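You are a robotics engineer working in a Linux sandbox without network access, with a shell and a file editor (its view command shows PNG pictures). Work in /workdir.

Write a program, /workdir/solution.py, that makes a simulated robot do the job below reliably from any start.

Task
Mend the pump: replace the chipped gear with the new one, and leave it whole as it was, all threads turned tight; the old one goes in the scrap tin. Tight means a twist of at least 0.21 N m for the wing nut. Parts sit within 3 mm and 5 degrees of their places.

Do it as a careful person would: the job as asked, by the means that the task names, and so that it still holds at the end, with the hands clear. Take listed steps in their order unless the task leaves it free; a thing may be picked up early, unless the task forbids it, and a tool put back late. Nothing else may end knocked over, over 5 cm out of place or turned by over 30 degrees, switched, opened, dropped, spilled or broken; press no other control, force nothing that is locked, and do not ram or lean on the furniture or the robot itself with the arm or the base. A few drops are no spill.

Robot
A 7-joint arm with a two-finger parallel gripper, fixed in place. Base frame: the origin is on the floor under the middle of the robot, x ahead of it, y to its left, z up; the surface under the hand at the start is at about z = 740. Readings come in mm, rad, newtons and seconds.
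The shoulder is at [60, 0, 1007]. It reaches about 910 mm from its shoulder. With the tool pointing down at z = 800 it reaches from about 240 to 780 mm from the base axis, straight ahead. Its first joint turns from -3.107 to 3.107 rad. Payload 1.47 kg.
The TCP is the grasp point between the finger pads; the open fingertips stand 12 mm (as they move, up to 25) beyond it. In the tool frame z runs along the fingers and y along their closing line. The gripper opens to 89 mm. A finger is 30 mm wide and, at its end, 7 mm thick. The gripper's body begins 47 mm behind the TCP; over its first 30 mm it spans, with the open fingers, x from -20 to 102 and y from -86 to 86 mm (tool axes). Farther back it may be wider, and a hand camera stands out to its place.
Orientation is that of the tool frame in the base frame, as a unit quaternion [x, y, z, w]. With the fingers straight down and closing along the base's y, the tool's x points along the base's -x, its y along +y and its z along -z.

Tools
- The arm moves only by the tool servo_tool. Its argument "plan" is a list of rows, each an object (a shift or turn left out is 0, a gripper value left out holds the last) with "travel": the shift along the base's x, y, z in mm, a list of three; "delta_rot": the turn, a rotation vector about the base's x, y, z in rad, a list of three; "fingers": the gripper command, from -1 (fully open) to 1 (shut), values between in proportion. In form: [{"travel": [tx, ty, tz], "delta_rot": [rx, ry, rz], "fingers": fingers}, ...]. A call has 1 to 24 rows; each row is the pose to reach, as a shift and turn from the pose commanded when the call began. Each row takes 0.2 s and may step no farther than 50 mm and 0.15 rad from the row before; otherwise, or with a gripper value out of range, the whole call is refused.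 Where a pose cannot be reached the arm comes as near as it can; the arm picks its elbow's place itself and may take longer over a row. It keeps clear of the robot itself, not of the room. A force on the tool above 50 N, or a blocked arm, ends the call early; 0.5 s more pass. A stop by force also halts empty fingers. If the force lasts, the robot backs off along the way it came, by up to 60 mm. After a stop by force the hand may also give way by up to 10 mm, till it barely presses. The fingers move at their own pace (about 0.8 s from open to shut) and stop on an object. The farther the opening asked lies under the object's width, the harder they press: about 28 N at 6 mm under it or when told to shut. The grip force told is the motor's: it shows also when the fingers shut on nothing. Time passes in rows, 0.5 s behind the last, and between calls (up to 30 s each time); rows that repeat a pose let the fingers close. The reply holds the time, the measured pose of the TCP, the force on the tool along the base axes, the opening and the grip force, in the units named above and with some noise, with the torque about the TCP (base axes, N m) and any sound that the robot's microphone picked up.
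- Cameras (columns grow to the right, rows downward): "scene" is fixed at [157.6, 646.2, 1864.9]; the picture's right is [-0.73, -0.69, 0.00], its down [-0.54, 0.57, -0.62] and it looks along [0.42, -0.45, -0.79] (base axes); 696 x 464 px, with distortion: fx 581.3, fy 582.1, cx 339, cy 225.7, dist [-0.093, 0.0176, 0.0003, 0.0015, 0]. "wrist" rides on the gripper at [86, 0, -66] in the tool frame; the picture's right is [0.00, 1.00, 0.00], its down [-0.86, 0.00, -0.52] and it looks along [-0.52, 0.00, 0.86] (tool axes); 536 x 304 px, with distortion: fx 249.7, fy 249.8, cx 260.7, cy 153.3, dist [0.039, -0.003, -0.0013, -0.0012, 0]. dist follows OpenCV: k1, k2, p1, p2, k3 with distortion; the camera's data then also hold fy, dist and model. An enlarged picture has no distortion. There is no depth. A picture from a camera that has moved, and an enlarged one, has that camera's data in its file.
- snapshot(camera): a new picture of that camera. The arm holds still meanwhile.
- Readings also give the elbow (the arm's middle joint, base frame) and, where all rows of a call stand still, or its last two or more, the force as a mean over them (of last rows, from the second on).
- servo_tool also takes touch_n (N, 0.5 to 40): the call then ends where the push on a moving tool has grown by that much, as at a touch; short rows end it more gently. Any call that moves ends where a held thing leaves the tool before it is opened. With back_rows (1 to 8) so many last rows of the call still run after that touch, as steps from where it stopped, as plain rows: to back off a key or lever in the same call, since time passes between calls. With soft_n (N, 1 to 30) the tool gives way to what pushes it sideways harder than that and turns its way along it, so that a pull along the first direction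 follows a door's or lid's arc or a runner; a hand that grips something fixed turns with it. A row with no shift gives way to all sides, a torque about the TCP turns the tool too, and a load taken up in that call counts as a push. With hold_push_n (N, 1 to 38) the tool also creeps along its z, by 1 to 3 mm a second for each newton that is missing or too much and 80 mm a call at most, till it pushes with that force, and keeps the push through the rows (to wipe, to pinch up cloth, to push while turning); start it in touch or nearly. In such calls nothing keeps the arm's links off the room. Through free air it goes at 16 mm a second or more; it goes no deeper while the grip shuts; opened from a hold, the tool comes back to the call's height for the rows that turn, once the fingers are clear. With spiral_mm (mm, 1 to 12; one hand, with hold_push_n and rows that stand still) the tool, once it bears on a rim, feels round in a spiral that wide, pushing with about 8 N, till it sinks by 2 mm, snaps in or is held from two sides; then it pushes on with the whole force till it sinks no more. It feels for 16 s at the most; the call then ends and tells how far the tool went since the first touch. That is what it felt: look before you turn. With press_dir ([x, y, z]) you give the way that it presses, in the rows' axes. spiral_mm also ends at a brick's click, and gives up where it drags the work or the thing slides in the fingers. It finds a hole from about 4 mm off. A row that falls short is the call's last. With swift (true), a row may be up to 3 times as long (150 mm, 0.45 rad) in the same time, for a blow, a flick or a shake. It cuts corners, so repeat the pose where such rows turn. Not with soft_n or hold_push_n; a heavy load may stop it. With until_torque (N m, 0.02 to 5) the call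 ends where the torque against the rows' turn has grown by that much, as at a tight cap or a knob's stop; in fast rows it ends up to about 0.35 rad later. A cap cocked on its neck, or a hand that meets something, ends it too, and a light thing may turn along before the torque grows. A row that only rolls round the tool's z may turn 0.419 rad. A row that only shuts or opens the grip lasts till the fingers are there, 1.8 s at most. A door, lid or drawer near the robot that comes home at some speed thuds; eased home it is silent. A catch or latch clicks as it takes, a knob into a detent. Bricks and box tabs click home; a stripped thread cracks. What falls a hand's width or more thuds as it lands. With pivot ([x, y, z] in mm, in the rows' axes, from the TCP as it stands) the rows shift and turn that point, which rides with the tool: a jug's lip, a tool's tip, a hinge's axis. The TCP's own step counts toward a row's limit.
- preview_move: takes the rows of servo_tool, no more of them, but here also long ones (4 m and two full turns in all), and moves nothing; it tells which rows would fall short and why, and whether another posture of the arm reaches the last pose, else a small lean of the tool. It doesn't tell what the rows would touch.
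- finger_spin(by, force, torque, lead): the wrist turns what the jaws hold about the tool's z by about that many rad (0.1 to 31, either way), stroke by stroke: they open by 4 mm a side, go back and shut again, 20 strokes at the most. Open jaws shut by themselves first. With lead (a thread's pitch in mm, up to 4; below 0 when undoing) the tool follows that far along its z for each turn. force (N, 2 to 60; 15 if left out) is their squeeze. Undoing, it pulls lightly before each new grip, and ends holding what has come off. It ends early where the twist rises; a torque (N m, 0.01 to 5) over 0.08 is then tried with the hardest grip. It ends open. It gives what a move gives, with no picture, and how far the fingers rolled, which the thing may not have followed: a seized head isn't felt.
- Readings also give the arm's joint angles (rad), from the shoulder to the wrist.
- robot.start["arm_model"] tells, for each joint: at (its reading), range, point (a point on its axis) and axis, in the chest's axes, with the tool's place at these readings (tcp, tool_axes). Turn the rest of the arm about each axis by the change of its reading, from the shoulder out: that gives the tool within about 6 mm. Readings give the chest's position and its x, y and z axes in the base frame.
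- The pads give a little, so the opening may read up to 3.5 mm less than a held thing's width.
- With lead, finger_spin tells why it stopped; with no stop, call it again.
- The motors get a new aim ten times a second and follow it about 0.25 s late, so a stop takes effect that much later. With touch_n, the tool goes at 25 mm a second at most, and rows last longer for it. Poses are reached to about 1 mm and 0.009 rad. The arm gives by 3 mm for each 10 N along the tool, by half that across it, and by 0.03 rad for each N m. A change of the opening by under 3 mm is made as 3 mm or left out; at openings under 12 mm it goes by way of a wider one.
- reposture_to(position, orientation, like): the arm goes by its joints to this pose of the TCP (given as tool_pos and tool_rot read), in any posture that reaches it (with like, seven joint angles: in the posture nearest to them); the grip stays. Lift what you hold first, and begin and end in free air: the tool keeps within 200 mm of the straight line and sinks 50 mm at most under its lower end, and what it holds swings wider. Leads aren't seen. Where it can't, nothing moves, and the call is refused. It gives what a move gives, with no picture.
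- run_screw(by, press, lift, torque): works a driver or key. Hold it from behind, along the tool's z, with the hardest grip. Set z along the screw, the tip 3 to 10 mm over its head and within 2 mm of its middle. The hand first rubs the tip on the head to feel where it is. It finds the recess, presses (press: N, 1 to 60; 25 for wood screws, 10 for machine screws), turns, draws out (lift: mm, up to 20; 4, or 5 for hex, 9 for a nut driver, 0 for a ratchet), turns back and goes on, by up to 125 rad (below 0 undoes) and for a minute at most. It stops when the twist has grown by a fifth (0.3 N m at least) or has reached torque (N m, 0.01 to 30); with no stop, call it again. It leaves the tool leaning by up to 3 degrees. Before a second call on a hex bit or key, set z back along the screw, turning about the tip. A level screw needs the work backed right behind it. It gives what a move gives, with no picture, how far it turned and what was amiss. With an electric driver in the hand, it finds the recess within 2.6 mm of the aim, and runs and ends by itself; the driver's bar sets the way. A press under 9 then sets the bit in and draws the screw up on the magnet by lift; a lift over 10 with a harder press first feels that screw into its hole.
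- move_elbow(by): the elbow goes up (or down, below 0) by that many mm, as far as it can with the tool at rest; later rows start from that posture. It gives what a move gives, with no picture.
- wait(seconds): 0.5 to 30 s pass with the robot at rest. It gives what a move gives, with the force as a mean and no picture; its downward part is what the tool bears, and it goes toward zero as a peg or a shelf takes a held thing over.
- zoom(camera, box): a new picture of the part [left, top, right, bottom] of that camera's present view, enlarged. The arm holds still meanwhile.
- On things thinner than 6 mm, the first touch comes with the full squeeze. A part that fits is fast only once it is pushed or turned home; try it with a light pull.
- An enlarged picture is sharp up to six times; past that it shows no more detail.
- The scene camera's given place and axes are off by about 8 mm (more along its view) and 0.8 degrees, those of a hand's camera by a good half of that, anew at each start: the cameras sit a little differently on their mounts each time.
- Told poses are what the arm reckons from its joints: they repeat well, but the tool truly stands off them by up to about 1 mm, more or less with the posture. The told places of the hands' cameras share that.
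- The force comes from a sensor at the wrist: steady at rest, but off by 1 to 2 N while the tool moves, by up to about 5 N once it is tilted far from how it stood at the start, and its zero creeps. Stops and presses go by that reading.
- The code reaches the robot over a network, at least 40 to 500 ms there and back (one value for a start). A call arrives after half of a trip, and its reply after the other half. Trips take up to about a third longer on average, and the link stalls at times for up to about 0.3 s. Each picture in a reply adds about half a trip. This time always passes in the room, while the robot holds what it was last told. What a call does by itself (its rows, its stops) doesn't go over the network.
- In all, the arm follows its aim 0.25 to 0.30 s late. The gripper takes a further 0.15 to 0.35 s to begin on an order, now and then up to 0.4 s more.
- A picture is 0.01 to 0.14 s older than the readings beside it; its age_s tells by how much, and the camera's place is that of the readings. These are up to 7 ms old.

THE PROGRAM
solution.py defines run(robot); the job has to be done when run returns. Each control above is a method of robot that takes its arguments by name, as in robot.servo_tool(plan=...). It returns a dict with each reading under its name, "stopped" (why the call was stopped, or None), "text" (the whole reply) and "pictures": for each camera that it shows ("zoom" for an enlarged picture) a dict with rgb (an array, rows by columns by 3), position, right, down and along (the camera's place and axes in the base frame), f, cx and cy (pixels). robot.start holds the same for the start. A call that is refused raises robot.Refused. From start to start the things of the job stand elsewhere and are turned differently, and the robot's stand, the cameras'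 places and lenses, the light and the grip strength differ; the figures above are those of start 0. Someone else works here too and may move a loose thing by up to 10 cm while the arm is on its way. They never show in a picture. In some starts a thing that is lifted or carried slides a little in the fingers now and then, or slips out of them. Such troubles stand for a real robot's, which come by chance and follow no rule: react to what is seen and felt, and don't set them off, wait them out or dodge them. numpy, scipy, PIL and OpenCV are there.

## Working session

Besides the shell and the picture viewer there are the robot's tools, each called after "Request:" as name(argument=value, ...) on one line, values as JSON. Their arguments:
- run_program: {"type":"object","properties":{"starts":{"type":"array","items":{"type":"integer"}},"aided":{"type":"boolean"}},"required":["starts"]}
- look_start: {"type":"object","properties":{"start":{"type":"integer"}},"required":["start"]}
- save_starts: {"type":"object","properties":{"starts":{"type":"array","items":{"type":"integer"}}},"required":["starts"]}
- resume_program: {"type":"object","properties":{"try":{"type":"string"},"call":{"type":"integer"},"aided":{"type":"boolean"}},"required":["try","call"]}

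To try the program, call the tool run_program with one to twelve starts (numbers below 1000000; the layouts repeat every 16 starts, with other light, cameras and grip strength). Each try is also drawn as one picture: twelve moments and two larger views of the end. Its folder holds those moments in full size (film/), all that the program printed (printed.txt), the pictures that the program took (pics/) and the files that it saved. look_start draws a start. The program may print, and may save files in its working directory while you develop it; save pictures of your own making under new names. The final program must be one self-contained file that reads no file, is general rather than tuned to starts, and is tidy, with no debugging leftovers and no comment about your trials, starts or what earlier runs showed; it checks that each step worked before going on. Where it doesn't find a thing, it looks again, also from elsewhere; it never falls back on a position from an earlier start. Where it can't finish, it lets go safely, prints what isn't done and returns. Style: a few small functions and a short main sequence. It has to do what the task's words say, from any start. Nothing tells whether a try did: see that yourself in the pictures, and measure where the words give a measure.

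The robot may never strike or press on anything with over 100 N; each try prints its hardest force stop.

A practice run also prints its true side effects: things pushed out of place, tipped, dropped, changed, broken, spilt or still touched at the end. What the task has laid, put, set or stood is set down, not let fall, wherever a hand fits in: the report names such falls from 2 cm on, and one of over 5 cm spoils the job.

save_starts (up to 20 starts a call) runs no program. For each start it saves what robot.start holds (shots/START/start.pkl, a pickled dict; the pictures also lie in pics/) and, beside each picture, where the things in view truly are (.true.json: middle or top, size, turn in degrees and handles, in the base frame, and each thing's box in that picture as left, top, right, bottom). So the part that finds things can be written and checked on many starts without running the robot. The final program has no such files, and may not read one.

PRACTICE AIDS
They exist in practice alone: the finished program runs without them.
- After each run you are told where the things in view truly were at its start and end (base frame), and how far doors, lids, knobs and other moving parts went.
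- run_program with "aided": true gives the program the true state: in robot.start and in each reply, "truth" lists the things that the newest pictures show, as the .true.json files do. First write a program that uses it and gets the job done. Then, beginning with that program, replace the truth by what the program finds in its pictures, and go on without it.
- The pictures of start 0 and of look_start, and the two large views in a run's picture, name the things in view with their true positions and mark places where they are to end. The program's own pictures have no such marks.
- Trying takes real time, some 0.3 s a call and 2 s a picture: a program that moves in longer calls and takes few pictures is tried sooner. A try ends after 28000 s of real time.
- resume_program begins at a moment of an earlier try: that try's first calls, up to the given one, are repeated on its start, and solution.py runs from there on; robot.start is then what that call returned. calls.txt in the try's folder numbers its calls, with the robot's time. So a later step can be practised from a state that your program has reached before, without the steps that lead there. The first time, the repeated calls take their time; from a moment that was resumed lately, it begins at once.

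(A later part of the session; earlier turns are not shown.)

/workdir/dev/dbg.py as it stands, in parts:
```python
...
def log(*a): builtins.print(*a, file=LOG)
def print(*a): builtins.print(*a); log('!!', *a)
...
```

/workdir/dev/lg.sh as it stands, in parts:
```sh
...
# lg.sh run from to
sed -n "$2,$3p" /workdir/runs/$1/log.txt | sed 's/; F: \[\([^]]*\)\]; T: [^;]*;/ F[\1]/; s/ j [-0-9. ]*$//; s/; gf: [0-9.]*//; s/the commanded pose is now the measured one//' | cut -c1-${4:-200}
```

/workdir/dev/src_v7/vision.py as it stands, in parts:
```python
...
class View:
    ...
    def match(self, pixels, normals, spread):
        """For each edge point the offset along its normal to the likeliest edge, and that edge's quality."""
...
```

View /workdir/runs/039_start109/film.png

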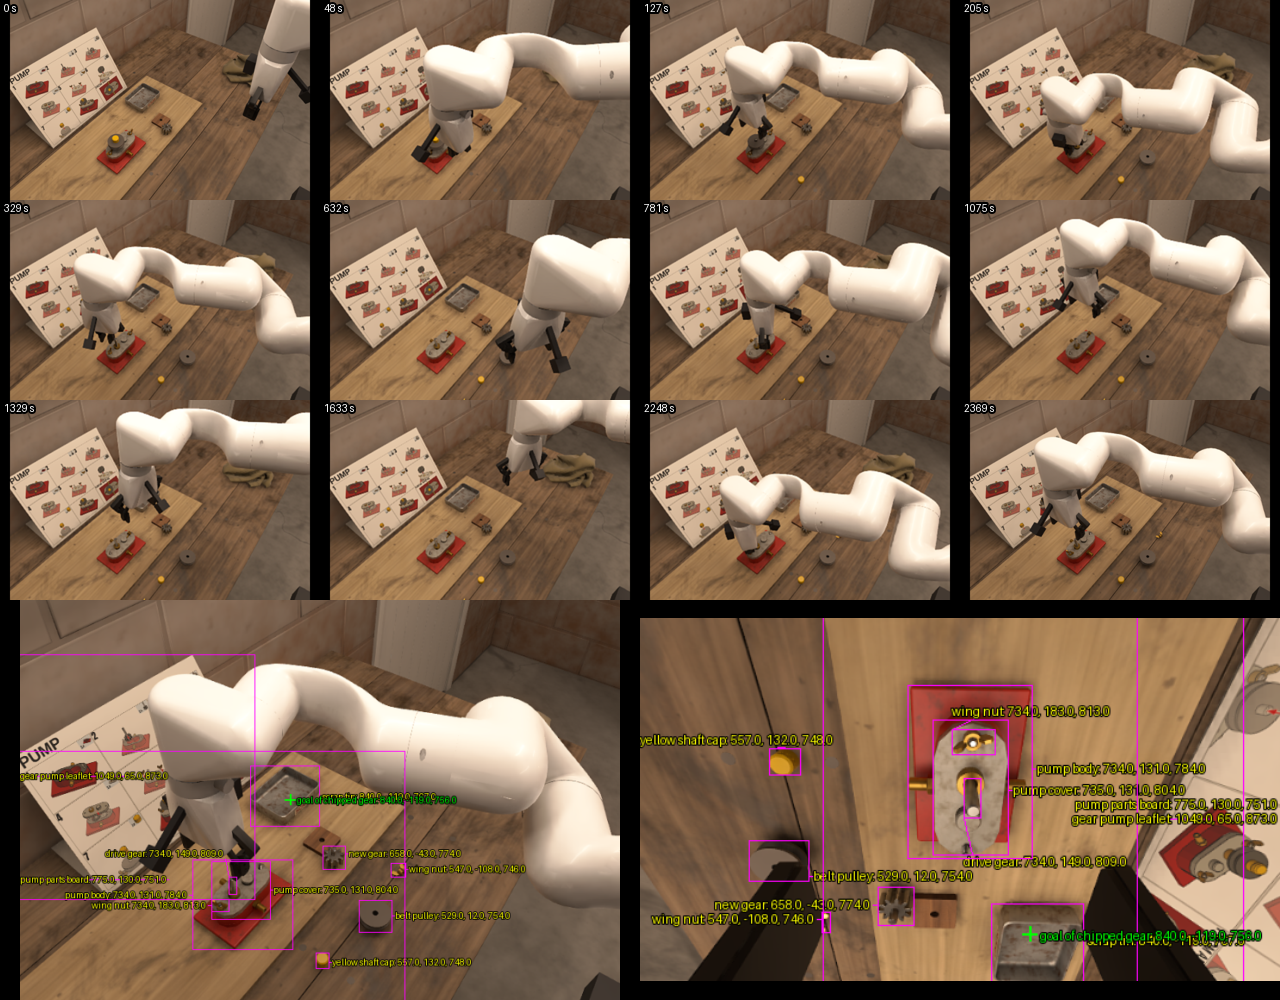

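```bash
cd /workdir; sed -n 340,420p runs/039_start109/log.txt | sed 's/ j [-0-9. ]*$//; s/the commanded pose is now the measured one//' | cut -c1-240
```

```text
#227   473.1; p: [734.6, 80.2, 845.3]; F: [0.5, 0.3, 0.9]; T: [-0.07, 0.07, 0.0]; gap: 3.1; gf: 24.8 yaw -253 lean 0
#228   475.4; p: [735.2, 78.8, 845.6]; F: [-0.6, -2.3, 1.1]; T: [-0.16, 0.08, 0.01]; gap: 3.1; gf: 25.2 yaw -433 lean 0
#229   476.5; p: [735.4, 78.8, 847.2]; F: [-0.5, -2.3, 0.2]; T: [-0.16, 0.1, 0.01]; gap: 3.1; gf: 25.3 yaw -73 lean 0
    OFF 1.7 [ 0.5 -1.1 -1.1]
#230   477.4; p: [735.4, 78.9, 845.6]; F: [-1.3, -2.4, 1.5]; T: [-0.16, 0.11, 0.01]; gap: 3.1; gf: 25.4 yaw -73 lean 0
#231   478.7; p: [734.6, 80.7, 857.0]; F: [0.6, 0.4, 0.5]; T: [-0.08, 0.08, 0.01]; gap: 3.1; gf: 25.7 yaw -73 lean 0
#232   480.6; p: [734.8, 80.4, 895.7]; F: [0.1, 0.2, -0.3]; T: [-0.04, 0.0, 0.01]; gap: 19.9; gf: 0.1 yaw -73 lean 0
    OFF 1.7 [-0.1  0.5 -1.6]
STAGED 12
#233   484.1; p: [665.7, 92.8, 1006.9]; F: [0.4, 0.5, 0.9]; T: [-0.09, 0.05, 0.01]; gap: 88.8; gf: 0.0 yaw -10 lean 0
#234 zoom d057
#235 zoom d058
    RECOG 0.26 wing nut [735.  79. 803.] [(0.26, 51), (0.19, 175), (0.18, 118), (0.18, 91)] 1.0s 
#236 zoom d059
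    RECOG 0.24 wing nut [735. 101. 803.] [(0.24, 50), (0.21, 177), (0.2, 46), (0.18, 92)] 1.0s 
#237 zoom d060
    RECOG 0.04 wing nut [703.  83. 759.] [(0.19, 42), (0.12, 86), (0.11, 46), (0.1, 88)] 1.1s 
#238 zoom d061
    RECOG 0.00 wing nut [767.  83. 759.] [(0.0, 180), (0.0, 119), (0.0, 119), (0.0, 90)] 0.5s 
#239 zoom d062
    RECOG 0.00 wing nut [735. 113. 776.] [(0.0, 119), (0.0, 90), (0.0, 90), (0.0, 90)] 0.5s 
#240 zoom d063
    RECOG 0.28 wing nut [734. 149. 841.] [(0.28, 0), (0.2, 0), (0.18, 39), (0.17, 116)] 1.1s wing nut at [711.3 140.1 851.4] yaw -166.1 tilt 0.0 | err [-21.7  51.1  35.4] yaw 91.0 tilt 67
#241 zoom d064
    RECOG 0.00 wing nut [734. 161. 803.] [(0.37, 178), (0.34, 176), (0.26, 43), (0.25, 42)] 1.0s 
#242 zoom d065
    RECOG 0.17 wing nut [702. 179. 759.] [(0.18, 93), (0.17, 119), (0.17, 48), (0.16, 177)] 0.9s 
#243 zoom d066
    RECOG 0.00 wing nut [766. 179. 759.] [(0.62, 177), (0.43, 178), (0.36, 179), (0.36, 179)] 0.7s 
#244 zoom d067
    RECOG 0.00 wing nut [727. -41. 747.] [(0.15, 172), (0.15, 172), (0.15, 87), (0.13, 41)] 0.9s 
#245 zoom d068
    RECOG 0.00 wing nut [703. -70. 747.] [(0.21, 119), (0.19, 171), (0.16, 91), (0.14, 173)] 1.0s 
#246 zoom d069
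    RECOG 0.00 wing nut [840. -92. 755.] [(0.16, 57), (0.12, 176), (0.11, 46), (0.1, 178)] 1.0s 
#247 zoom d070
    RECOG 0.00 wing nut [949.  44. 747.] [(0.18, 44), (0.18, 41), (0.17, 43), (0.17, 40)] 1.1s 
#248 zoom d071
    RECOG 0.00 wing nut [949. -13. 747.] [(0.25, 45), (0.24, 45), (0.22, 47), (0.2, 86)] 1.0s 
#249 zoom d072
    RECOG 0.00 wing nut [946. 181. 747.] [(0.45, 40), (0.24, 40), (0.22, 45), (0.19, 82)] 1.0s 
#250 zoom d073
    RECOG 0.00 wing nut [ 840. -142.  755.] [(0.14, 179), (0.12, 91), (0.11, 90), (0.11, 87)] 1.0s 
#251 zoom d074
    RECOG 0.09 wing nut [948. -58. 747.] [(0.24, 86), (0.21, 44), (0.2, 108), (0.19, 82)] 1.0s 
#252 zoom d075
    RECOG 0.32 wing nut [964. -62. 747.] [(0.32, 174), (0.31, 174), (0.31, 174), (0.31, 174)] 1.0s wing nut at [1004.3  -65.6  755.9] yaw 19.1 tilt 174.3 | err [ 271.3 -154.6  -60.1] yaw 91.0 tilt 67
#253 zoom d076
    RECOG 0.16 wing nut [ 948. -107.  747.] [(0.37, 43), (0.18, 96), (0.17, 90), (0.16, 104)] 1.1s 
#254   509.0; p: [429.8, 130.3, 1049.3]; F: [0.6, 0.2, 0.8]; T: [-0.04, 0.07, 0.01]; gap: 88.8; gf: 0.0 yaw -10 lean 0
#255 reposture_to  511.4; p: [430.8, 129.9, 1049.7]; F: [0.5, 0.4, 1.1]; T: [-0.07, 0.06, 0.01]; gap: 88.8; gf: 0.0 yaw -11 lean 0
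#256   516.8; p: [657.1, 5.9, 949.9]; F: [0.8, 0.1, 0.7]; T: [-0.03, 0.1, 0.01]; gap: 88.8; gf: 0.1 yaw 169 lean 0
#257   519.7; p: [755.5, -48.6, 905.4]; F: [0.5, 0.2, 0.8]; T: [-0.04, 0.06, 0.01]; gap: 88.8; gf: 0.0 yaw -270 lean 0
#258 zoom d077
    REFINE1 0.00 wing nut at [1004.3  -65.6  755.9] yaw 19.1 tilt 174.3 | err [ 271.3 -154.6  -60.1] yaw 91.0 tilt 67
    RECOG 0.33 wing nut [1004.  -66.  746.] [(0.33, 44), (0.29, 94), (0.25, 87), (0.24, 82)] 1.0s wing nut at [966.8 -68.1 758.2] yaw 8.3 tilt 44.7 | err [ 233.8 -157.1  -57.8] yaw 91.0 tilt 67
#259   523.8; p: [430.4, 130.0, 1049.6]; F: [0.5, 0.3, 0.7]; T: [-0.05, 0.06, 0.01]; gap: 88.8; gf: 0.1 yaw -269 lean 0
#260 reposture_to  526.0; p: [430.8, 130.4, 1049.9]; F: [0.4, 0.2, 1.0]; T: [-0.04, 0.05, 0.01]; gap: 88.8; gf: 0.0 yaw -270 lean 0
#261   529.2; p: [757.8, -52.1, 908.4]; F: [0.8, 0.2, 1.0]; T: [-0.05, 0.11, 0.0]; gap: 88.8; gf: 0.2 yaw -270 lean 0
#262 zoom d078
    REFINE1 0.27 wing nut at [965.2 -68.1 760.3] yaw 9.8 tilt 44.8 | err [ 232.2 -157.1  -55.7] yaw 91.0 tilt 67
    RECOG 0.26 wing nut [967. -68. 747.] [(0.37, 42), (0.26, 82), (0.21, 44), (0.16, 121)] 1.1s wing nut at [965.8 -60.  756.9] yaw -153.9 tilt 82.0 | err [ 232.8 -149.   -59.1] yaw 91.0 tilt 67
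#263   532.7; p: [711.2, 140.8, 1001.9]; F: [0.1, 0.2, 0.9]; T: [-0.05, 0.01, 0.01]; gap: 88.8; gf: 0.1 yaw -270 lean 0
#264 zoom d079
    REFINE1 0.04 wing nut at [715.9 140.5 851.5] yaw -158.2 tilt 0.0 | err [-17.1  51.5  35.5] yaw 91.0 tilt 67
    RECOG 0.24 wing nut [711. 140. 842.] [(0.31, 91), (0.29, 115), (0.24, 5), (0.22, 176)] 1.2s 
    REFINE1 0.06 wing nut at [714.3 139.8 860.3] yaw 161.5 tilt 176.2 | err [-18.7  50.8  44.3] yaw 91.0 tilt 67
#265   539.7; p: [712.1, 146.5, 1007.2]; F: [0.4, 0.4, 1.2]; T: [-0.08, 0.04, 0.01]; gap: 88.8; gf: 0.1 yaw -447 lean 0
#266   540.8; p: [712.0, 146.9, 1006.9]; F: [0.4, 0.2, 0.8]; T: [-0.04, 0.05, 0.01]; gap: 88.8; gf: 0.1 yaw -79 lean 0
#267 zoom d080
#268 zoom d081
    RECOG 0.39 wing nut [735.  79. 803.] [(0.39, 176), (0.39, 176), (0.29, 177), (0.27, 54)] 1.2s wing nut at [733.6  88.4 811.8] yaw 21.6 tilt 176.8 | err [ 0.6 -0.6 -4.2] yaw 91.0 tilt 67
#269 zoom d082
    RECOG 0.43 wing nut [735. 101. 803.] [(0.43, 175), (0.41, 176), (0.37, 175), (0.35, 52)] 1.0s wing nut at [733.5  88.6 812.4] yaw 12.4 tilt 175.3 | err [ 0.5 -0.4 -3.6] yaw 91.0 tilt 67
#270 zoom d083
    RECOG 0.00 wing nut [703.  83. 759.] [(0.2, 0), (0.08, 90), (0.0, 180), (0.0, 179)] 0.7s 
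#271 zoom d084
    RECOG 0.00 wing nut [767.  83. 759.] [(0.0, 180), (0.0, 179), (0.0, 119), (0.0, 90)] 0.5s 
#272 zoom d085
    RECOG 0.00 wing nut [735. 113. 776.] [(0.0, 180), (0.0, 179), (0.0, 90), (0.0, 90)] 0.5s 
#273 zoom d086
```

```bash
cd /workdir; sed -n 425,460p runs/039_start104/log.txt | sed 's/ j [-0-9. ]*$//; s/the commanded pose is now the measured one//' | cut -c1-240; echo; sed -n 2375,2420p runs/039_start109/log.txt | sed 's/ j [-0-9. ]*$//; s/the commanded pose is now the measured one//' | cut -c1-240; cat dev/rp.py
```

```text
    PUMP pump at [635.3 280.4 784.5] yaw 90.4 tilt 0.0 | err [ 0.3 -0.6  0.5] yaw -90.0 tilt 0 [ -2.5  -3.1 -12.5] gear 0.0
#285   655.9; p: [635.5, 246.5, 949.6]; F: [1.0, 0.6, 0.8]; T: [-0.1, 0.14, 0.01]; gap: 88.8; gf: 0.0 yaw 177 lean 0
#286   659.1; p: [635.7, 228.6, 969.5]; F: [0.4, 0.9, 0.3]; T: [-0.16, 0.06, 0.01]; gap: 88.8; gf: 0.1 yaw -270 lean 0
#287 zoom d083
    REFINE1 0.68 wing nut at [635.9 228.8 819.3] yaw 121.7 tilt 0.0 | err [ 0.9 -0.2  0.3] yaw -59.0 tilt 0
    RECOG 0.68 wing nut [636. 229. 810.] [(0.68, 0), (0.68, 0), (0.34, 176), (0.31, 38)] 1.1s wing nut at [635.9 228.8 819.3] yaw 121.7 tilt 0.0 | err [ 0.9 -0.2  0.3] yaw -59.0 tilt 0
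    REFINE1 0.19 wing nut at [636.6 228.1 830.6] yaw 105.2 tilt 171.9 | err [ 1.6 -0.9 11.6] yaw -59.0 tilt 0
    GRIP proper w 3.2 tip [ 0.  0. 11.] line [0. 1. 0.] lean 0 0.0s
#288   664.1; p: [635.7, 228.8, 915.4]; F: [0.3, 0.8, 0.8]; T: [-0.13, 0.03, 0.01]; gap: 18.8; gf: 0.1 yaw -238 lean 0
#289   665.3; p: [634.8, 228.8, 880.0]; F: [0.9, 0.2, 0.9]; T: [-0.06, 0.14, 0.01]; gap: 18.8; gf: 0.0 yaw -238 lean 0
#290 zoom d084
    REFINE2 0.56 wing nut at [636.  228.2 820.5] yaw 122.2 tilt 0.0 | err [ 1.  -0.8  1.5] yaw -59.0 tilt 0
    RECOG 0.61 wing nut [636. 229. 810.] [(0.61, 0), (0.6, 0), (0.42, 178), (0.42, 178)] 1.0s wing nut at [635.  229.5 818.4] yaw 121.7 tilt 0.0 | err [-0.   0.5 -0.6] yaw -59.0 tilt 0
    REFINE1 0.15 wing nut at [637.  228.2 828.6] yaw 110.5 tilt 178.8 | err [ 2.  -0.8  9.6] yaw -59.0 tilt 0
#291   668.3; p: [635.6, 228.5, 871.7]; F: [0.5, 0.4, 1.0]; T: [-0.09, 0.06, 0.01]; gap: 18.8; gf: 0.0 yaw -238 lean 0
#292  {'touch_n': 5} 670.4; p: [636.1, 228.8, 848.0]; F: [0.4, 0.6, 1.0]; T: [-0.12, 0.07, 0.0]; gap: 18.8; gf: 0.1 yaw -238 lean 0
#293   672.1; p: [635.6, 228.4, 848.0]; F: [-1.3, -0.8, 1.2]; T: [-0.11, 0.14, 0.0]; gap: 3.3; gf: 25.6 yaw -238 lean 0
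#294   677.0; p: [635.5, 228.7, 847.6]; F: [-1.0, 0.0, 0.4]; T: [-0.15, 0.13, 0.0]; gap: 3.3; gf: 25.0 yaw -58 lean 0
#295  {'until_torque': 0.15} 680.3; p: [635.9, 228.1, 847.3]; F: [1.7, 0.9, 0.4]; T: [-0.13, 0.01, -0.01]; gap: 3.3; gf: 25.8 yaw -222 lean 0
#296  {'until_torque': 0.15} 682.2; p: [635.8, 228.0, 847.3]; F: [1.6, 0.6, -1.1]; T: [-0.11, 0.05, 0.0]; gap: 3.3; gf: 24.9 yaw -242 lean 0
#297   684.7; p: [635.5, 228.7, 847.6]; F: [-0.5, 0.5, -0.1]; T: [-0.09, 0.04, -0.02]; gap: 3.3; gf: 24.9 yaw -79 lean 0
#298   685.8; p: [636.1, 228.9, 851.2]; F: [-2.1, 0.0, 0.6]; T: [-0.13, 0.28, 0.02]; gap: 3.3; gf: 25.3 yaw -59 lean 0
    OFF 3.5 [0.1 0.7 3.4]
#299   687.9; p: [636.1, 228.6, 850.2]; F: [0.4, 0.6, 0.6]; T: [-0.11, 0.06, 0.01]; gap: 3.3; gf: 25.8 yaw -59 lean 0
#300   689.0; p: [635.6, 228.8, 847.6]; F: [-0.5, 0.0, 1.0]; T: [-0.08, 0.14, 0.01]; gap: 3.3; gf: 25.7 yaw -59 lean 0
#301   693.7; p: [635.9, 228.0, 847.9]; F: [1.1, 0.6, 0.9]; T: [-0.04, 0.02, 0.0]; gap: 3.3; gf: 25.1 yaw 121 lean 0
#302   695.5; p: [636.0, 229.7, 850.2]; F: [0.9, -0.7, 0.3]; T: [-0.15, 0.03, -0.01]; gap: 0.0; gf: 22.9; stopped in row 5: the held thing left the tool;  yaw -158 lean 0
!! Setback: the arm stopped: stopped in row 5: the held thing left the tool; .
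#303   698.4; p: [636.1, 230.3, 890.0]; F: [0.7, 0.6, 0.6]; T: [-0.12, 0.1, 0.01]; gap: 15.8; gf: 0.1 yaw -158 lean 0
#304   704.6; p: [635.6, 281.1, 908.2]; F: [0.9, 0.6, 0.9]; T: [-0.11, 0.13, 0.01]; gap: 88.8; gf: 0.1 yaw -51 lean 0
#305 zoom d085
    REFINE1f 0.48 pump at [635.4 280.9 784.5] yaw 90.4 tilt 0.0 | err [ 0.4 -0.1  0.5] yaw -90.0 tilt 0
    PUMP pump at [635.4 280.9 784.5] yaw 90.4 tilt 0.0 | err [ 0.4 -0.1  0.5] yaw -90.0 tilt 0 [ -2.5  -3.1 -12.5] gear 0.0
#306   710.6; p: [635.9, 244.8, 950.6]; F: [0.3, 0.4, 0.8]; T: [-0.1, 0.07, 0.01]; gap: 88.8; gf: 0.0 yaw -230 lean 0
#307   713.9; p: [635.8, 228.3, 971.3]; F: [0.3, 0.5, 0.5]; T: [-0.1, 0.05, 0.01]; gap: 88.8; gf: 0.0 yaw -316 lean 0
#308 zoom d086

===== take_off wing nut
#1302   2048.3; p: [430.9, 129.8, 1050.4]; F: [1.2, 0.1, 0.4]; T: [-0.03, 0.18, 0.03]; gap: 19.9; gf: 0.1 yaw -75 lean 0
#1303 reposture_to  2050.4; p: [430.2, 130.0, 1050.6]; F: [1.3, 0.2, 0.6]; T: [-0.02, 0.19, 0.04]; gap: 19.9; gf: 0.0 yaw -75 lean 0
#1304   2054.3; p: [664.2, 99.2, 1007.5]; F: [1.3, 0.2, 0.6]; T: [-0.02, 0.18, 0.04]; gap: 88.8; gf: 0.1 yaw -10 lean 0
#1305 zoom d911
#1306 zoom d912
    RECOG 0.44 wing nut [735.  80. 803.] [(0.44, 92), (0.31, 114), (0.27, 91), (0.2, 178)] 0.8s wing nut at [720.   84.5 811.1] yaw -150.7 tilt 92.9 | err [-2.   1.5  1.1] yaw 47.0 tilt 90
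#1307 zoom d913
    RECOG 0.47 wing nut [735. 102. 803.] [(0.47, 92), (0.37, 113), (0.29, 93), (0.21, 178)] 0.9s wing nut at [720.2  84.4 811. ] yaw -150.8 tilt 92.9 | err [-1.8  1.4  1. ] yaw 47.0 tilt 90
#1308   2062.0; p: [703.9, 89.3, 975.3]; F: [1.3, 0.2, 0.7]; T: [-0.03, 0.18, 0.03]; gap: 88.8; gf: 0.1 yaw 169 lean 0
#1309   2064.9; p: [720.8, 84.2, 961.5]; F: [1.2, 0.2, 0.6]; T: [-0.03, 0.16, 0.03]; gap: 88.8; gf: 0.0 yaw -270 lean 0
#1310 zoom d914
    REFINE1 0.55 wing nut at [721.7  82.3 812.8] yaw -154.4 tilt 91.7 | err [-0.3 -0.7  2.8] yaw 47.0 tilt 90
    RECOG 0.57 wing nut [720.  84. 804.] [(0.57, 89), (0.57, 89), (0.4, 89), (0.29, 105)] 0.8s wing nut at [721.6  83.2 811. ] yaw -155.1 tilt 89.0 | err [-0.4  0.2  1. ] yaw 47.0 tilt 90
    REFINE1 0.10 wing nut at [717.4  85.4 811. ] yaw -119.2 tilt 82.4 | err [-4.6  2.4  1. ] yaw 47.0 tilt 90
#1311   2068.6; p: [430.0, 130.1, 1049.9]; F: [0.9, -0.1, 0.7]; T: [0.02, 0.14, 0.03]; gap: 88.8; gf: 0.1 yaw -270 lean 0
#1312 reposture_to  2071.0; p: [430.3, 130.1, 1049.9]; F: [1.5, -0.1, 0.7]; T: [0.01, 0.21, 0.03]; gap: 88.8; gf: 0.0 yaw -270 lean 0
#1313   2076.1; p: [633.3, 131.2, 954.9]; F: [1.4, 0.2, 0.8]; T: [-0.04, 0.2, 0.03]; gap: 88.8; gf: 0.1 yaw -94 lean 0
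#1314   2079.2; p: [734.5, 131.3, 906.7]; F: [1.0, 0.3, 0.9]; T: [-0.03, 0.14, 0.03]; gap: 88.8; gf: 0.0 yaw -6 lean 0
#1315 zoom d915
    REFINE1f 0.46 pump at [734.7 131.7 783. ] yaw 90.5 tilt 0.0 | err [-0.3  0.7 -1. ] yaw -90.0 tilt 0
    PUMP pump at [734.7 131.7 783. ] yaw 90.5 tilt 0.0 | err [-0.3  0.7 -1. ] yaw -90.0 tilt 0 [-2.   4.2 12.8] gear 0.0
#1316   2084.6; p: [726.0, 99.2, 944.3]; F: [1.4, 0.5, 0.7]; T: [-0.08, 0.21, 0.03]; gap: 88.8; gf: 0.1 yaw -182 lean 0
#1317   2087.7; p: [721.6, 81.8, 963.7]; F: [1.4, 0.4, 0.6]; T: [-0.05, 0.21, 0.02]; gap: 88.8; gf: 0.0 yaw -270 lean 0
#1318 zoom d916
    REFINE1 0.55 wing nut at [721.8  83.1 811.3] yaw -155.0 tilt 88.9 | err [-0.2  0.1  1.3] yaw 47.0 tilt 90
    RECOG 0.55 wing nut [722.  82. 806.] [(0.55, 88), (0.54, 88), (0.4, 101), (0.37, 88)] 0.9s wing nut at [721.8  83.1 811.3] yaw -154.6 tilt 88.8 | err [-0.2  0.1  1.3] yaw 47.0 tilt 90
    REFINE1 0.06 wing nut at [716.4  89.7 807.8] yaw -123.2 tilt 92.6 | err [-5.6  6.7 -2.2] yaw 47.0 tilt 90
    GRIP rough w 26.1 tip [-1. -0. 11.] line [ 0.7  0.3 -0.7] lean 17 0.7s
#1319   2094.7; p: [694.4, 84.0, 901.9]; F: [1.4, 0.4, 0.5]; T: [-0.06, 0.21, 0.01]; gap: 42.0; gf: 0.0 yaw -178 lean 17
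#1320   2095.7; p: [703.4, 84.8, 867.7]; F: [1.6, 0.5, 0.7]; T: [-0.09, 0.25, 0.01]; gap: 42.0; gf: 0.0 yaw -178 lean 17
#1321 zoom d917
    REFINE2 0.54 wing nut at [721.5  83.7 810.4] yaw -155.6 tilt 88.8 | err [-0.5  0.7  0.4] yaw 47.0 tilt 90
    RECOG 0.65 wing nut [722.  83. 804.] [(0.65, 90), (0.27, 93), (0.27, 86), (0.23, 45)] 0.9s wing nut at [721.1  83.6 808.9] yaw -154.5 tilt 90.4 | err [-0.9  0.6 -1.1] yaw 47.0 tilt 90
    REFINE1 0.06 wing nut at [716.5  89.6 812.1] yaw -115.7 tilt 94.4 | err [-5.5  6.6  2.1] yaw 47.0 tilt 90
#1322   2098.0; p: [706.2, 85.5, 858.4]; F: [1.3, 0.3, 0.7]; T: [-0.06, 0.21, 0.01]; gap: 42.0; gf: 0.1 yaw -178 lean 17
#1323  {'touch_n': 5} 2099.9; p: [713.8, 86.0, 835.2]; F: [1.4, 0.4, 1.0]; T: [-0.07, 0.24, 0.01]; gap: 42.0; gf: 0.1 yaw -178 lean 17
#1324   2101.7; p: [714.8, 85.6, 839.8]; F: [1.3, 0.4, 1.9]; T: [-0.07, 0.21, 0.01]; gap: 0.0; gf: 22.4; stopped in row 1: the held thing left the tool;  yaw -178 lean 18
!! Setback: the arm stopped: stopped in row 1: the held thing left the tool; .
#1325   2103.6; p: [701.9, 85.3, 876.9]; F: [1.3, 0.3, 0.8]; T: [-0.07, 0.21, 0.01]; gap: 16.1; gf: 0.0 yaw -178 lean 18
#1326   2109.8; p: [734.8, 131.9, 906.1]; F: [1.2, 0.3, 0.8]; T: [-0.04, 0.18, 0.03]; gap: 88.8; gf: 0.0 yaw -51 lean 0
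#1327 zoom d918
    REFINE1f 0.46 pump at [734.6 131.6 783. ] yaw 90.5 tilt 0.0 | err [-0.4  0.6 -1. ] yaw -90.0 tilt 0
    RECOG 0.47 pump [735. 132. 752.] [(0.47, 0), (0.47, 0), (0.4, 0), (0.06, 0)] 0.5s pump at [734.3 131.6 783.8] yaw 90.5 tilt 0.0 | err [-0.7  0.6 -0.2] yaw -90.0 tilt 0
    PUMP pump at [734.6 131.6 783. ] yaw 90.5 tilt 0.0 | err [-0.4  0.6 -1. ] yaw -90.0 tilt 0 [-2.   4.2 12.8] gear 0.0
#1328   2115.9; p: [725.3, 99.3, 941.8]; F: [1.0, 0.5, 0.5]; T: [-0.07, 0.16, 0.02]; gap: 88.8; gf: 0.1 yaw 126 lean 0
"""replay helpers for runs of the real program"""
from data import *
import vision as V, finding as F, time
from finding import *
KEYS = ['cap', 'pulley', 'nut0', 'nut1', 'cover', 'old', 'new', 'pump', 'tin']
class R: start=pickle.load(open('/workdir/shots/0/start.pkl','rb'))
B=Bench(R); TH=dict(zip(KEYS,B.parts+[B.pump,B.tin]))
def get(run,n): return load('%s/d%03d.pkl'%(run,n))[0]
def restore(d):
    s=d['state']
    for k,t in TH.items():
        t.pose=s['pose'][k]; t.felt=s.get('felt',{}).get(k,False)
        if k in s['seated']: t.seated=s['seated'][k]
    B.held=TH.get(s['held']); B.in_hand=s['in_hand']; B.hand.reading=d['last']; B.correction=d['correction']
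    return mkview(V,d,d['correction'])
def show(run,ns,keys,out='m1.png',cols=3,scale=1.2):
    ims=[]
    for n in ns:
        d=get(run,n); v=restore(d)
        im=draw(v,[(TH[k].shape,TH[k].pose) for k in keys if TH[k].pose is not None],scale); cv2.putText(im,'%s %d'%(run,n),(5,15),0,.5,(255,255,255)); ims.append(im)
    grid(ims,out,cols)
if __name__=='__main__':
    show(sys.argv[1],[int(x) for x in sys.argv[2].split(',')],sys.argv[3].split(',') if len(sys.argv)>3 else [])
```

```bash
cd /workdir; cat > dev/pulls.py <<'E'
import re,glob,sys
rows=[]
for f in sorted(glob.glob('runs/03[3-9]_start*/log.txt')):
    step=''; L=[]
    for l in open(f):
        if l.startswith('====='): step=l[6:].strip()
        m=re.match(r'#(\d+) +(\{.*?\})? *([\d.]+); p: \[(.*?)\]; F: \[(.*?)\]; T: \[(.*?)\]; gap: ([\d.]+); gf: ([\d.]+).*yaw (-?\d+)',l)
        if m: L.append((int(m[1]),m[2],float(m[3]),[float(x) for x in m[4].split(',')],[float(x) for x in m[5].split(',')],float(m[7]),float(m[8]),int(m[9]),step))
    for a,b,c in zip(L,L[1:],L[2:]):
        if b[1] is None and c[1] is None and abs(a[7]-b[7])<=1 and abs(c[7]-b[7])<=1 and min(a[6],b[6],c[6])>15 and abs(b[3][2]-a[3][2])<6 and abs(c[3][2]-a[3][2])<5 and b[0]==a[0]+1 and c[0]==b[0]+1:
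            rows.append((step,round(b[3][2]-a[3][2],1),round(b[3][2]-c[3][2],1),round(b[4][2]-a[4][2],1),round(b[4][2]-c[4][2],1),b[4][2],f.split('/')[1],b[0]))
import numpy as np
for s in sorted({r[0] for r in rows}):
    R=[r for r in rows if r[0]==s]; A=np.array([r[1:6] for r in R])
    print(s,len(R))
    for name,sel in (('fast',A[:,0]<1.5),('loose',A[:,0]>=1.5)):
        if sel.any(): print('  ',name,sel.sum(),'min',A[sel].min(0),'p5',np.percentile(A[sel],5,axis=0).round(1),'p95',np.percentile(A[sel],95,axis=0).round(1),'max',A[sel].max(0))
    print([r for r in R if 1<r[1]<2.2 or (r[1]<1.5 and r[4]>-4)][:12])
E
python dev/pulls.py; sed -n 446,451p runs/039_start104/log.txt | cut -c1-260
```

```text
free_hand 268
   fast 246 min [-0.2  0.  -7.5 -7.1 -8.6] p5 [ 0.   0.  -6.8 -6.1 -6.7] p95 [ 0.1  0.1 -3.  -2.6 -2.5] max [ 0.9  0.8 -1.9 -1.9 19.8]
   loose 22 min [ 1.5  1.6 -2.8 -4.2 -0.8] p5 [ 1.6  1.6 -2.8 -2.6 -0.7] p95 [ 3.2  3.2 -0.  -0.3  0.2] max [ 3.3  3.5  0.1 -0.3  0.3]
[('free_hand', 0.0, 0.0, -3.4, -3.3, -2.8, '033_start141', 178), ('free_hand', 0.0, 0.0, -4.7, -2.2, -5.4, '033_start141', 419), ('free_hand', 0.0, 0.1, -3.6, -3.1, 13.4, '033_start141', 502), ('free_hand', 0.1, 0.0, -3.1, -3.0, -3.0, '033_start145', 184), ('free_hand', 0.0, 0.0, -4.4, -3.8, -3.9, '033_start145', 387), ('free_hand', 0.1, 0.1, -4.6, -3.0, -4.4, '033_start145', 469), ('free_hand', 1.9, 1.8, -2.8, -2.6, -0.3, '033_start146', 189), ('free_hand', 0.1, 0.1, -4.8, -2.8, -4.5, '033_start146', 475), ('free_hand', 0.9, 0.8, -2.8, -2.7, 0.0, '033_start147', 183), ('free_hand', 0.0, 0.0, -4.8, -3.2, -3.4, '033_start148', 574), ('free_hand', 0.1, 0.1, -5.4, -3.6, -4.4, '033_start150', 372), ('free_hand', 0.1, 0.1, -6.1, -3.6, -5.9, '033_start150', 456)]
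put_on wing nut 56
   fast 26 min [-1.   0.  -6.9 -6.3 -6.5] p5 [ 0.   0.  -6.4 -6.  -6.2] p95 [ 0.1  0.1 -2.6 -2.2 -1.5] max [ 0.1  2.6  0.  -0.4  0.6]
   loose 30 min [ 1.6  1.9 -1.7 -2.  -1.6] p5 [ 2.2  2.4 -1.3 -1.7 -0.8] p95 [4.4 4.4 0.7 0.2 1.4] max [5.2 5.1 1.4 2.2 2.5]
[('put_on wing nut', 1.6, 1.9, -0.3, -1.6, 0.1, '038_start105', 262), ('put_on wing nut', 0.0, 0.0, -3.9, -3.7, -1.4, '038_start109', 234), ('put_on wing nut', 0.0, 0.0, -3.8, -3.9, -3.1, '038_start109', 347), ('put_on wing nut', 0.0, 0.0, -2.9, -3.0, -2.6, '039_start104', 114), ('put_on wing nut', -1.0, 2.6, 0.0, -0.4, 0.6, '039_start104', 299), ('put_on wing nut', 0.0, 0.0, -3.4, -3.5, -3.3, '039_start105', 218), ('put_on wing nut', 0.0, 0.0, -4.0, -3.7, -3.0, '039_start108', 118), ('put_on wing nut', 0.0, 0.0, -3.5, -3.6, -4.0, '039_start108', 345), ('put_on wing nut', 0.0, 0.0, -6.4, -2.2, -6.5, '039_start109', 118), ('put_on wing nut', 0.0, 0.0, -3.8, -3.9, -3.2, '039_start109', 213), ('put_on wing nut', 0.0, 0.0, -2.5, -2.4, -1.8, '039_start109', 217)]
#298   685.8; p: [636.1, 228.9, 851.2]; F: [-2.1, 0.0, 0.6]; T: [-0.13, 0.28, 0.02]; gap: 3.3; gf: 25.3 yaw -59 lean 0 j 0.1 0.6 0.3 1.5 -0.2 1.0 -1.6
    OFF 3.5 [0.1 0.7 3.4]
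#299   687.9; p: [636.1, 228.6, 850.2]; F: [0.4, 0.6, 0.6]; T: [-0.11, 0.06, 0.01]; gap: 3.3; gf: 25.8 yaw -59 lean 0 j 0.1 0.6 0.3 1.5 -0.2 1.0 -1.6
#300   689.0; p: [635.6, 228.8, 847.6]; F: [-0.5, 0.0, 1.0]; T: [-0.08, 0.14, 0.01]; gap: 3.3; gf: 25.7 yaw -59 lean 0 j 0.1 0.6 0.3 1.5 -0.2 1.0 -1.6
#301   693.7; p: [635.9, 228.0, 847.9]; F: [1.1, 0.6, 0.9]; T: [-0.04, 0.02, 0.0]; gap: 3.3; gf: 25.1 yaw 121 lean 0 j 0.6 0.6 -0.3 1.5 0.2 1.0 1.3
#302   695.5; p: [636.0, 229.7, 850.2]; F: [0.9, -0.7, 0.3]; T: [-0.15, 0.03, -0.01]; gap: 0.0; gf: 22.9; stopped in row 5: the held thing left the tool; the commanded pose is now the measured one yaw -158 lean 0 j 0.4 0.6 0.0 1.5 -0.0 1.0 -0.0
```

```bash
cd /workdir/dev; export PYTHONDONTWRITEBYTECODE=1; grep -n -E "RECOG 0.[3-9].* wing nut at \[73[0-9].[0-9] +(8|9)[0-9]" ../runs/039_start109/log.txt | head -8 | cut -c1-220; python rp.py 039_start109 58,81,82; ls *.png | head; cat data.py | head -40
```

```text
411:    RECOG 0.39 wing nut [735.  79. 803.] [(0.39, 176), (0.39, 176), (0.29, 177), (0.27, 54)] 1.2s wing nut at [733.6  88.4 811.8] yaw 21.6 tilt 176.8 | err [ 0.6 -0.6 -4.2] yaw 91.0 tilt 67
413:    RECOG 0.43 wing nut [735. 101. 803.] [(0.43, 175), (0.41, 176), (0.37, 175), (0.35, 52)] 1.0s wing nut at [733.5  88.6 812.4] yaw 12.4 tilt 175.3 | err [ 0.5 -0.4 -3.6] yaw 91.0 tilt 67
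650:    RECOG 0.40 wing nut [735.  79. 803.] [(0.4, 176), (0.39, 176), (0.32, 55), (0.29, 177)] 1.1s wing nut at [733.5  88.3 811.5] yaw -0.3 tilt 176.8 | err [ 0.5 -0.7 -4.5] yaw 91.0 tilt 67
652:    RECOG 0.42 wing nut [735. 101. 803.] [(0.42, 176), (0.35, 176), (0.33, 52), (0.29, 177)] 1.1s wing nut at [733.4  88.4 811.6] yaw 4.5 tilt 176.5 | err [ 0.4 -0.6 -4.4] yaw 91.0 tilt 67
887:    RECOG 0.42 wing nut [735.  79. 803.] [(0.42, 176), (0.41, 176), (0.34, 171), (0.32, 56)] 1.0s wing nut at [733.4  88.2 811.7] yaw 10.8 tilt 176.5 | err [ 0.4 -0.8 -4.3] yaw 91.0 tilt 67
889:    RECOG 0.44 wing nut [735. 101. 803.] [(0.44, 175), (0.4, 176), (0.38, 175), (0.36, 52)] 1.0s wing nut at [733.5  88.3 812. ] yaw 9.7 tilt 175.3 | err [ 0.5 -0.7 -4. ] yaw 91.0 tilt 67
1125:    RECOG 0.39 wing nut [735.  79. 803.] [(0.39, 177), (0.37, 175), (0.32, 55), (0.27, 0)] 1.1s wing nut at [733.7  87.8 811.1] yaw 47.9 tilt 177.4 | err [ 0.7 -1.2 -4.9] yaw 91.0 tilt 67
1127:    RECOG 0.43 wing nut [735. 101. 803.] [(0.43, 175), (0.4, 176), (0.35, 52), (0.31, 176)] 0.9s wing nut at [733.5  88.3 812.3] yaw 18.3 tilt 175.3 | err [ 0.5 -0.7 -3.7] yaw 91.0 tilt 67
all_scene.png
all_wrist.png
m1.png
m2.png
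import pickle,glob,numpy as np,cv2,sys
sys.path.insert(0,'/workdir/dev')
from mont import mont
def load(pat): return [dict(pickle.load(open(f,'rb')),file=f) for f in sorted(glob.glob('/workdir/runs/'+pat))]
def bgr(d): return d['pic']['rgb'][...,::-1].copy()
def grid(ims,out,cols,scale=1):
    ims=[cv2.resize(i,None,fx=scale,fy=scale,interpolation=cv2.INTER_CUBIC if scale>1 else cv2.INTER_AREA) for i in ims]
    h=max(i.shape[0] for i in ims); w=max(i.shape[1] for i in ims)
    ims=[np.pad(i,((0,h-i.shape[0]),(0,w-i.shape[1]),(0,0))) for i in ims]
    while len(ims)%cols: ims.append(np.zeros_like(ims[0]))
    cv2.imwrite(out,np.vstack([np.hstack(ims[r:r+cols]) for r in range(0,len(ims),cols)]))
sys.path.insert(0,'/workdir/src')
from scipy.spatial.transform import Rotation
def toolpose(last):
    T=np.eye(4); T[:3,:3]=Rotation.from_quat(last['tool_rot']).as_matrix(); T[:3,3]=last['tool_pos']; return T
def undist(pic):
    if pic.get('dist') is None: return pic
    K=np.array([[pic['f'],0,pic['cx']],[0,pic['fy'],pic['cy']],[0,0,1]]); K2=K.copy(); K2[1,1]=pic['f']
    return dict(pic,rgb=cv2.undistort(pic['rgb'],K,np.array(pic['dist']),None,K2),dist=None)
def mkview(V,d,mount=None):
    p=undist(d['pic']); v=V.View(V.tones_of(p['rgb']),V.camera_pose(p)@(np.eye(4) if mount is None else mount),p['f'],(p['cx'],p['cy']),V.fingers(toolpose(d['last']),d['last']['finger_gap'])); v.picture=p; v.tool=toolpose(d['last']); return v
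def draw(view,items,scale=2,blockers=()):
    im=cv2.resize(view.picture['rgb'][...,::-1],None,fx=scale,fy=scale,interpolation=cv2.INTER_CUBIC)
    for shape,where in items:
        _,px,_=view.edges(shape,where,4000)
        for u,v in (px+.5)*scale-.5: cv2.circle(im,(int(round(u*4)),int(round(v*4))),3,(0,255,0),-1,cv2.LINE_AA,2)
    return im
def tr(d,name): return [t for t in d['truth'] if t['name']==name]
def rectify(view,where,z,half,ppm=8):
    x,y=np.meshgrid(np.arange(-half[0]*ppm,half[0]*ppm)/ppm,np.arange(-half[1]*ppm,half[1]*ppm)/ppm)
    P=np.stack([x,y,np.full_like(x,z)],-1)@where[:3,:3].T+where[:3,3]
    im=cv2.remap(view.picture['rgb'][...,::-1].copy(),view.project(P).astype(np.float32),None,cv2.INTER_CUBIC)
    g=im.copy()
    for k in range(-half[0]//5*5,half[0],5): cv2.line(g,(int((k+half[0])*ppm),0),(int((k+half[0])*ppm),9999),(255,255,0) if k%10==0 else (255,0,0),1); cv2.putText(im,str(k),(int((k+half[0])*ppm),12),0,.35,(255,255,255)) if k%10==0 else 0
    for k in range(-half[1]//5*5,half[1],5): cv2.line(g,(0,int((k+half[1])*ppm)),(9999,int((k+half[1])*ppm)),(255,255,0) if k%10==0 else (255,0,0),1); cv2.putText(im,str(k),(0,int((k+half[1])*ppm)),0,.35,(255,255,255)) if k%10==0 else 0
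    return cv2.addWeighted(im,.75,g,.25,0)
```

```bash
cd /workdir/dev; export PYTHONDONTWRITEBYTECODE=1; awk 'NR>420 && NR<500' ../runs/039_start109/log.txt | grep -B1 -E "REFINE1.*wing nut at \[7[234]" | cut -c1-200 | head -20; python rp.py 039_start109 58,81,97,98
```

```text
#289 zoom d100
    REFINE1 0.16 wing nut at [733.2  88.9 813.1] yaw -18.0 tilt 176.6 | err [ 0.2 -0.1 -2.9] yaw 91.0 tilt 67
    RECOG 0.21 wing nut [734.  89. 803.] [(0.22, 44), (0.21, 45), (0.2, 44), (0.19, 177)] 1.0s 
    REFINE1 0.19 wing nut at [733.2  87.3 808.2] yaw 97.9 tilt 6.6 | err [ 0.2 -1.7 -7.8] yaw 91.0 tilt 67
--
#291 zoom d101
    REFINE1 0.19 wing nut at [733.4  87.1 815.5] yaw 140.4 tilt 178.0 | err [ 0.4 -1.9 -0.5] yaw 91.0 tilt 67
    RECOG 0.22 wing nut [734.  88. 802.] [(0.24, 48), (0.22, 49), (0.21, 45), (0.2, 50)] 1.0s 
    REFINE1 0.16 wing nut at [733.7  86.1 813. ] yaw 102.5 tilt 0.0 | err [ 0.7 -2.9 -3. ] yaw 91.0 tilt 67
```

View /workdir/dev/m1.png

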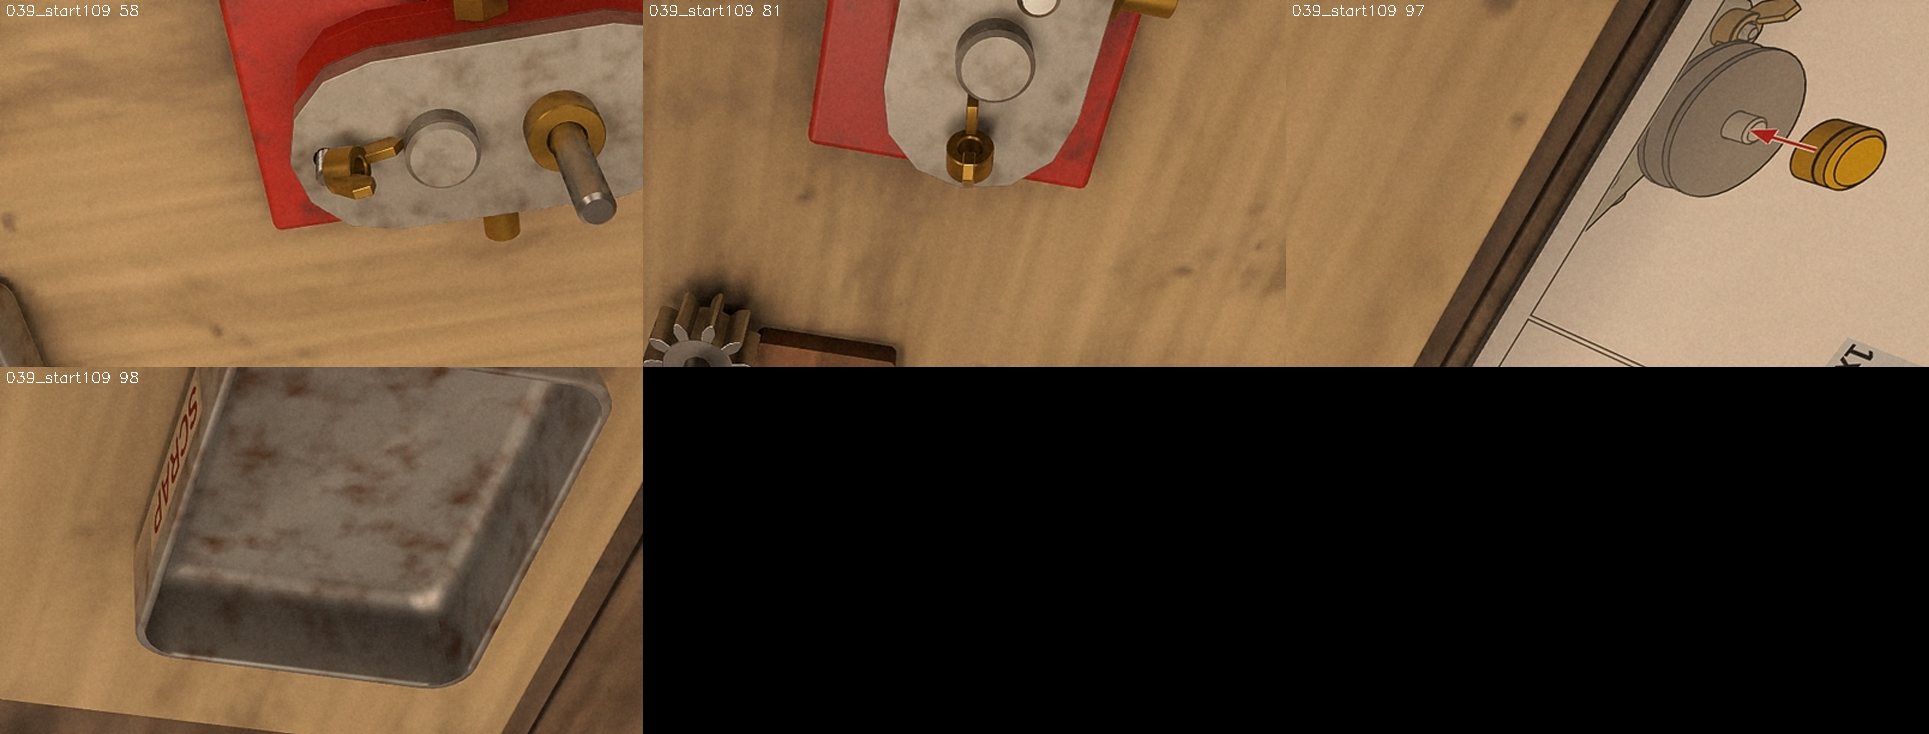

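```bash
cd /workdir; ls dev; grep -A12 -B8 "^#183 " runs/033_start147/log.txt | sed 's/ j [-0-9. ]*$//' | cut -c1-200
```

```text
aid.py
aided.py
aided_lib.py
all_scene.png
all_wrist.png
base.py
build.py
cal12.pkl
cal12.py
cal14.pkl
cal14.py
data.py
dbg.py
dims.py
drop.py
drop2.py
drop3.py
drop4.py
drop5.py
e1.py
e2.py
e3.py
ed.py
exp1.py
f.sh
ik.py
lg.sh
m1.png
m2.png
mk.sh
mont.py
o1.txt
o2.txt
p1.py
p2.py
pulls.py
rp.py
show.sh
src_v1
src_v2
src_v3
src_v4
src_v5
src_v6
src_v7
stats.py
sum.sh
t1.py
t10.py
t11.py
t12.py
t13.py
t14.py
t15.py
t16.py
t17.py
t18.py
t19.py
t2.py
t20.py
t21.py
t22.py
t23.py
t24.py
t25.py
t26.py
t27.py
t28.py
t29.py
t3.py
t4.py
t5.py
t6.py
t7.py
t8.py
t9.py
tq.sh
#178   369.4; p: [584.9, 127.6, 846.5]; F: [-3.6, -0.1, 2.6]; T: [0.01, 0.0, -0.05]; gap: 3.1; gf: 25.4 yaw -67 lean 0
    OFF 1.8 [ 0.1 -0.1  1.8]
#179   370.4; p: [585.0, 127.6, 846.5]; F: [-2.3, -0.9, -4.2]; T: [0.0, -0.03, -0.05]; gap: 3.1; gf: 25.3 yaw -67 lean 0
#180   371.3; p: [585.0, 127.6, 846.5]; F: [-5.5, -1.9, 1.1]; T: [-0.06, 0.07, -0.04]; gap: 3.1; gf: 25.5 yaw -67 lean 0
    OFF 1.9 [ 0.2 -0.1  1.8]
#181   376.3; p: [584.9, 127.8, 846.5]; F: [-2.0, -0.6, 0.5]; T: [-0.03, 0.03, 0.0]; gap: 3.1; gf: 25.6 yaw -246 lean 0
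#182   378.6; p: [585.0, 128.3, 846.8]; F: [-0.4, -0.2, 2.8]; T: [0.01, 0.05, -0.02]; gap: 3.1; gf: 25.1 yaw -67 lean 0
    OFF 1.8 [0.2 0.6 1.6]
#183   380.5; p: [585.1, 128.1, 847.7]; F: [-0.2, 0.5, 0.0]; T: [-0.07, 0.01, -0.02]; gap: 3.1; gf: 25.5 yaw -67 lean 0
#184   381.3; p: [584.9, 128.0, 846.9]; F: [-1.1, 0.0, 2.7]; T: [-0.01, 0.04, -0.02]; gap: 3.1; gf: 25.6 yaw -67 lean 0
    OFF 1.8 [0.1 0.3 1.7]
#185   385.6; p: [584.6, 127.2, 846.0]; F: [-0.5, -0.2, 0.2]; T: [0.04, -0.05, -0.03]; gap: 3.1; gf: 25.6 yaw 113 lean 0
#186   387.9; p: [585.0, 127.8, 845.8]; F: [-1.0, 0.8, 0.7]; T: [-0.02, -0.01, -0.02]; gap: 3.1; gf: 25.2 yaw -426 lean 0
#187   388.9; p: [585.0, 127.7, 849.1]; F: [-0.1, 0.3, 0.4]; T: [-0.04, 0.02, -0.02]; gap: 3.1; gf: 25.5 yaw -66 lean 0
#188   389.8; p: [585.1, 127.9, 845.9]; F: [-0.8, 0.3, 1.5]; T: [-0.01, -0.04, -0.03]; gap: 3.1; gf: 25.4 yaw -66 lean 0
#189  {'touch_n': 12} 391.2; p: [584.8, 128.1, 865.2]; F: [-0.3, 0.0, -0.4]; T: [0.0, -0.01, -0.03]; gap: 3.1; gf: 25.2 yaw -66 lean 0
#190   392.1; p: [584.9, 127.2, 891.2]; F: [-0.4, 0.3, 0.1]; T: [-0.05, -0.04, -0.04]; gap: 3.1; gf: 25.3 yaw -67 lean 0
#191 zoom d046
    INHAND [ 0.2  0.3 35.4] pitch 0.0 wing nut at [585.1 127.6 864.8] yaw -65.5 tilt 0.3
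    SPOT [413. 341. 747.] 0.0s
#192   397.8; p: [433.1, 316.7, 896.5]; F: [-0.5, 0.1, 0.1]; T: [-0.01, -0.04, -0.02]; gap: 3.1; gf: 25.2 yaw -246 lean 0
```

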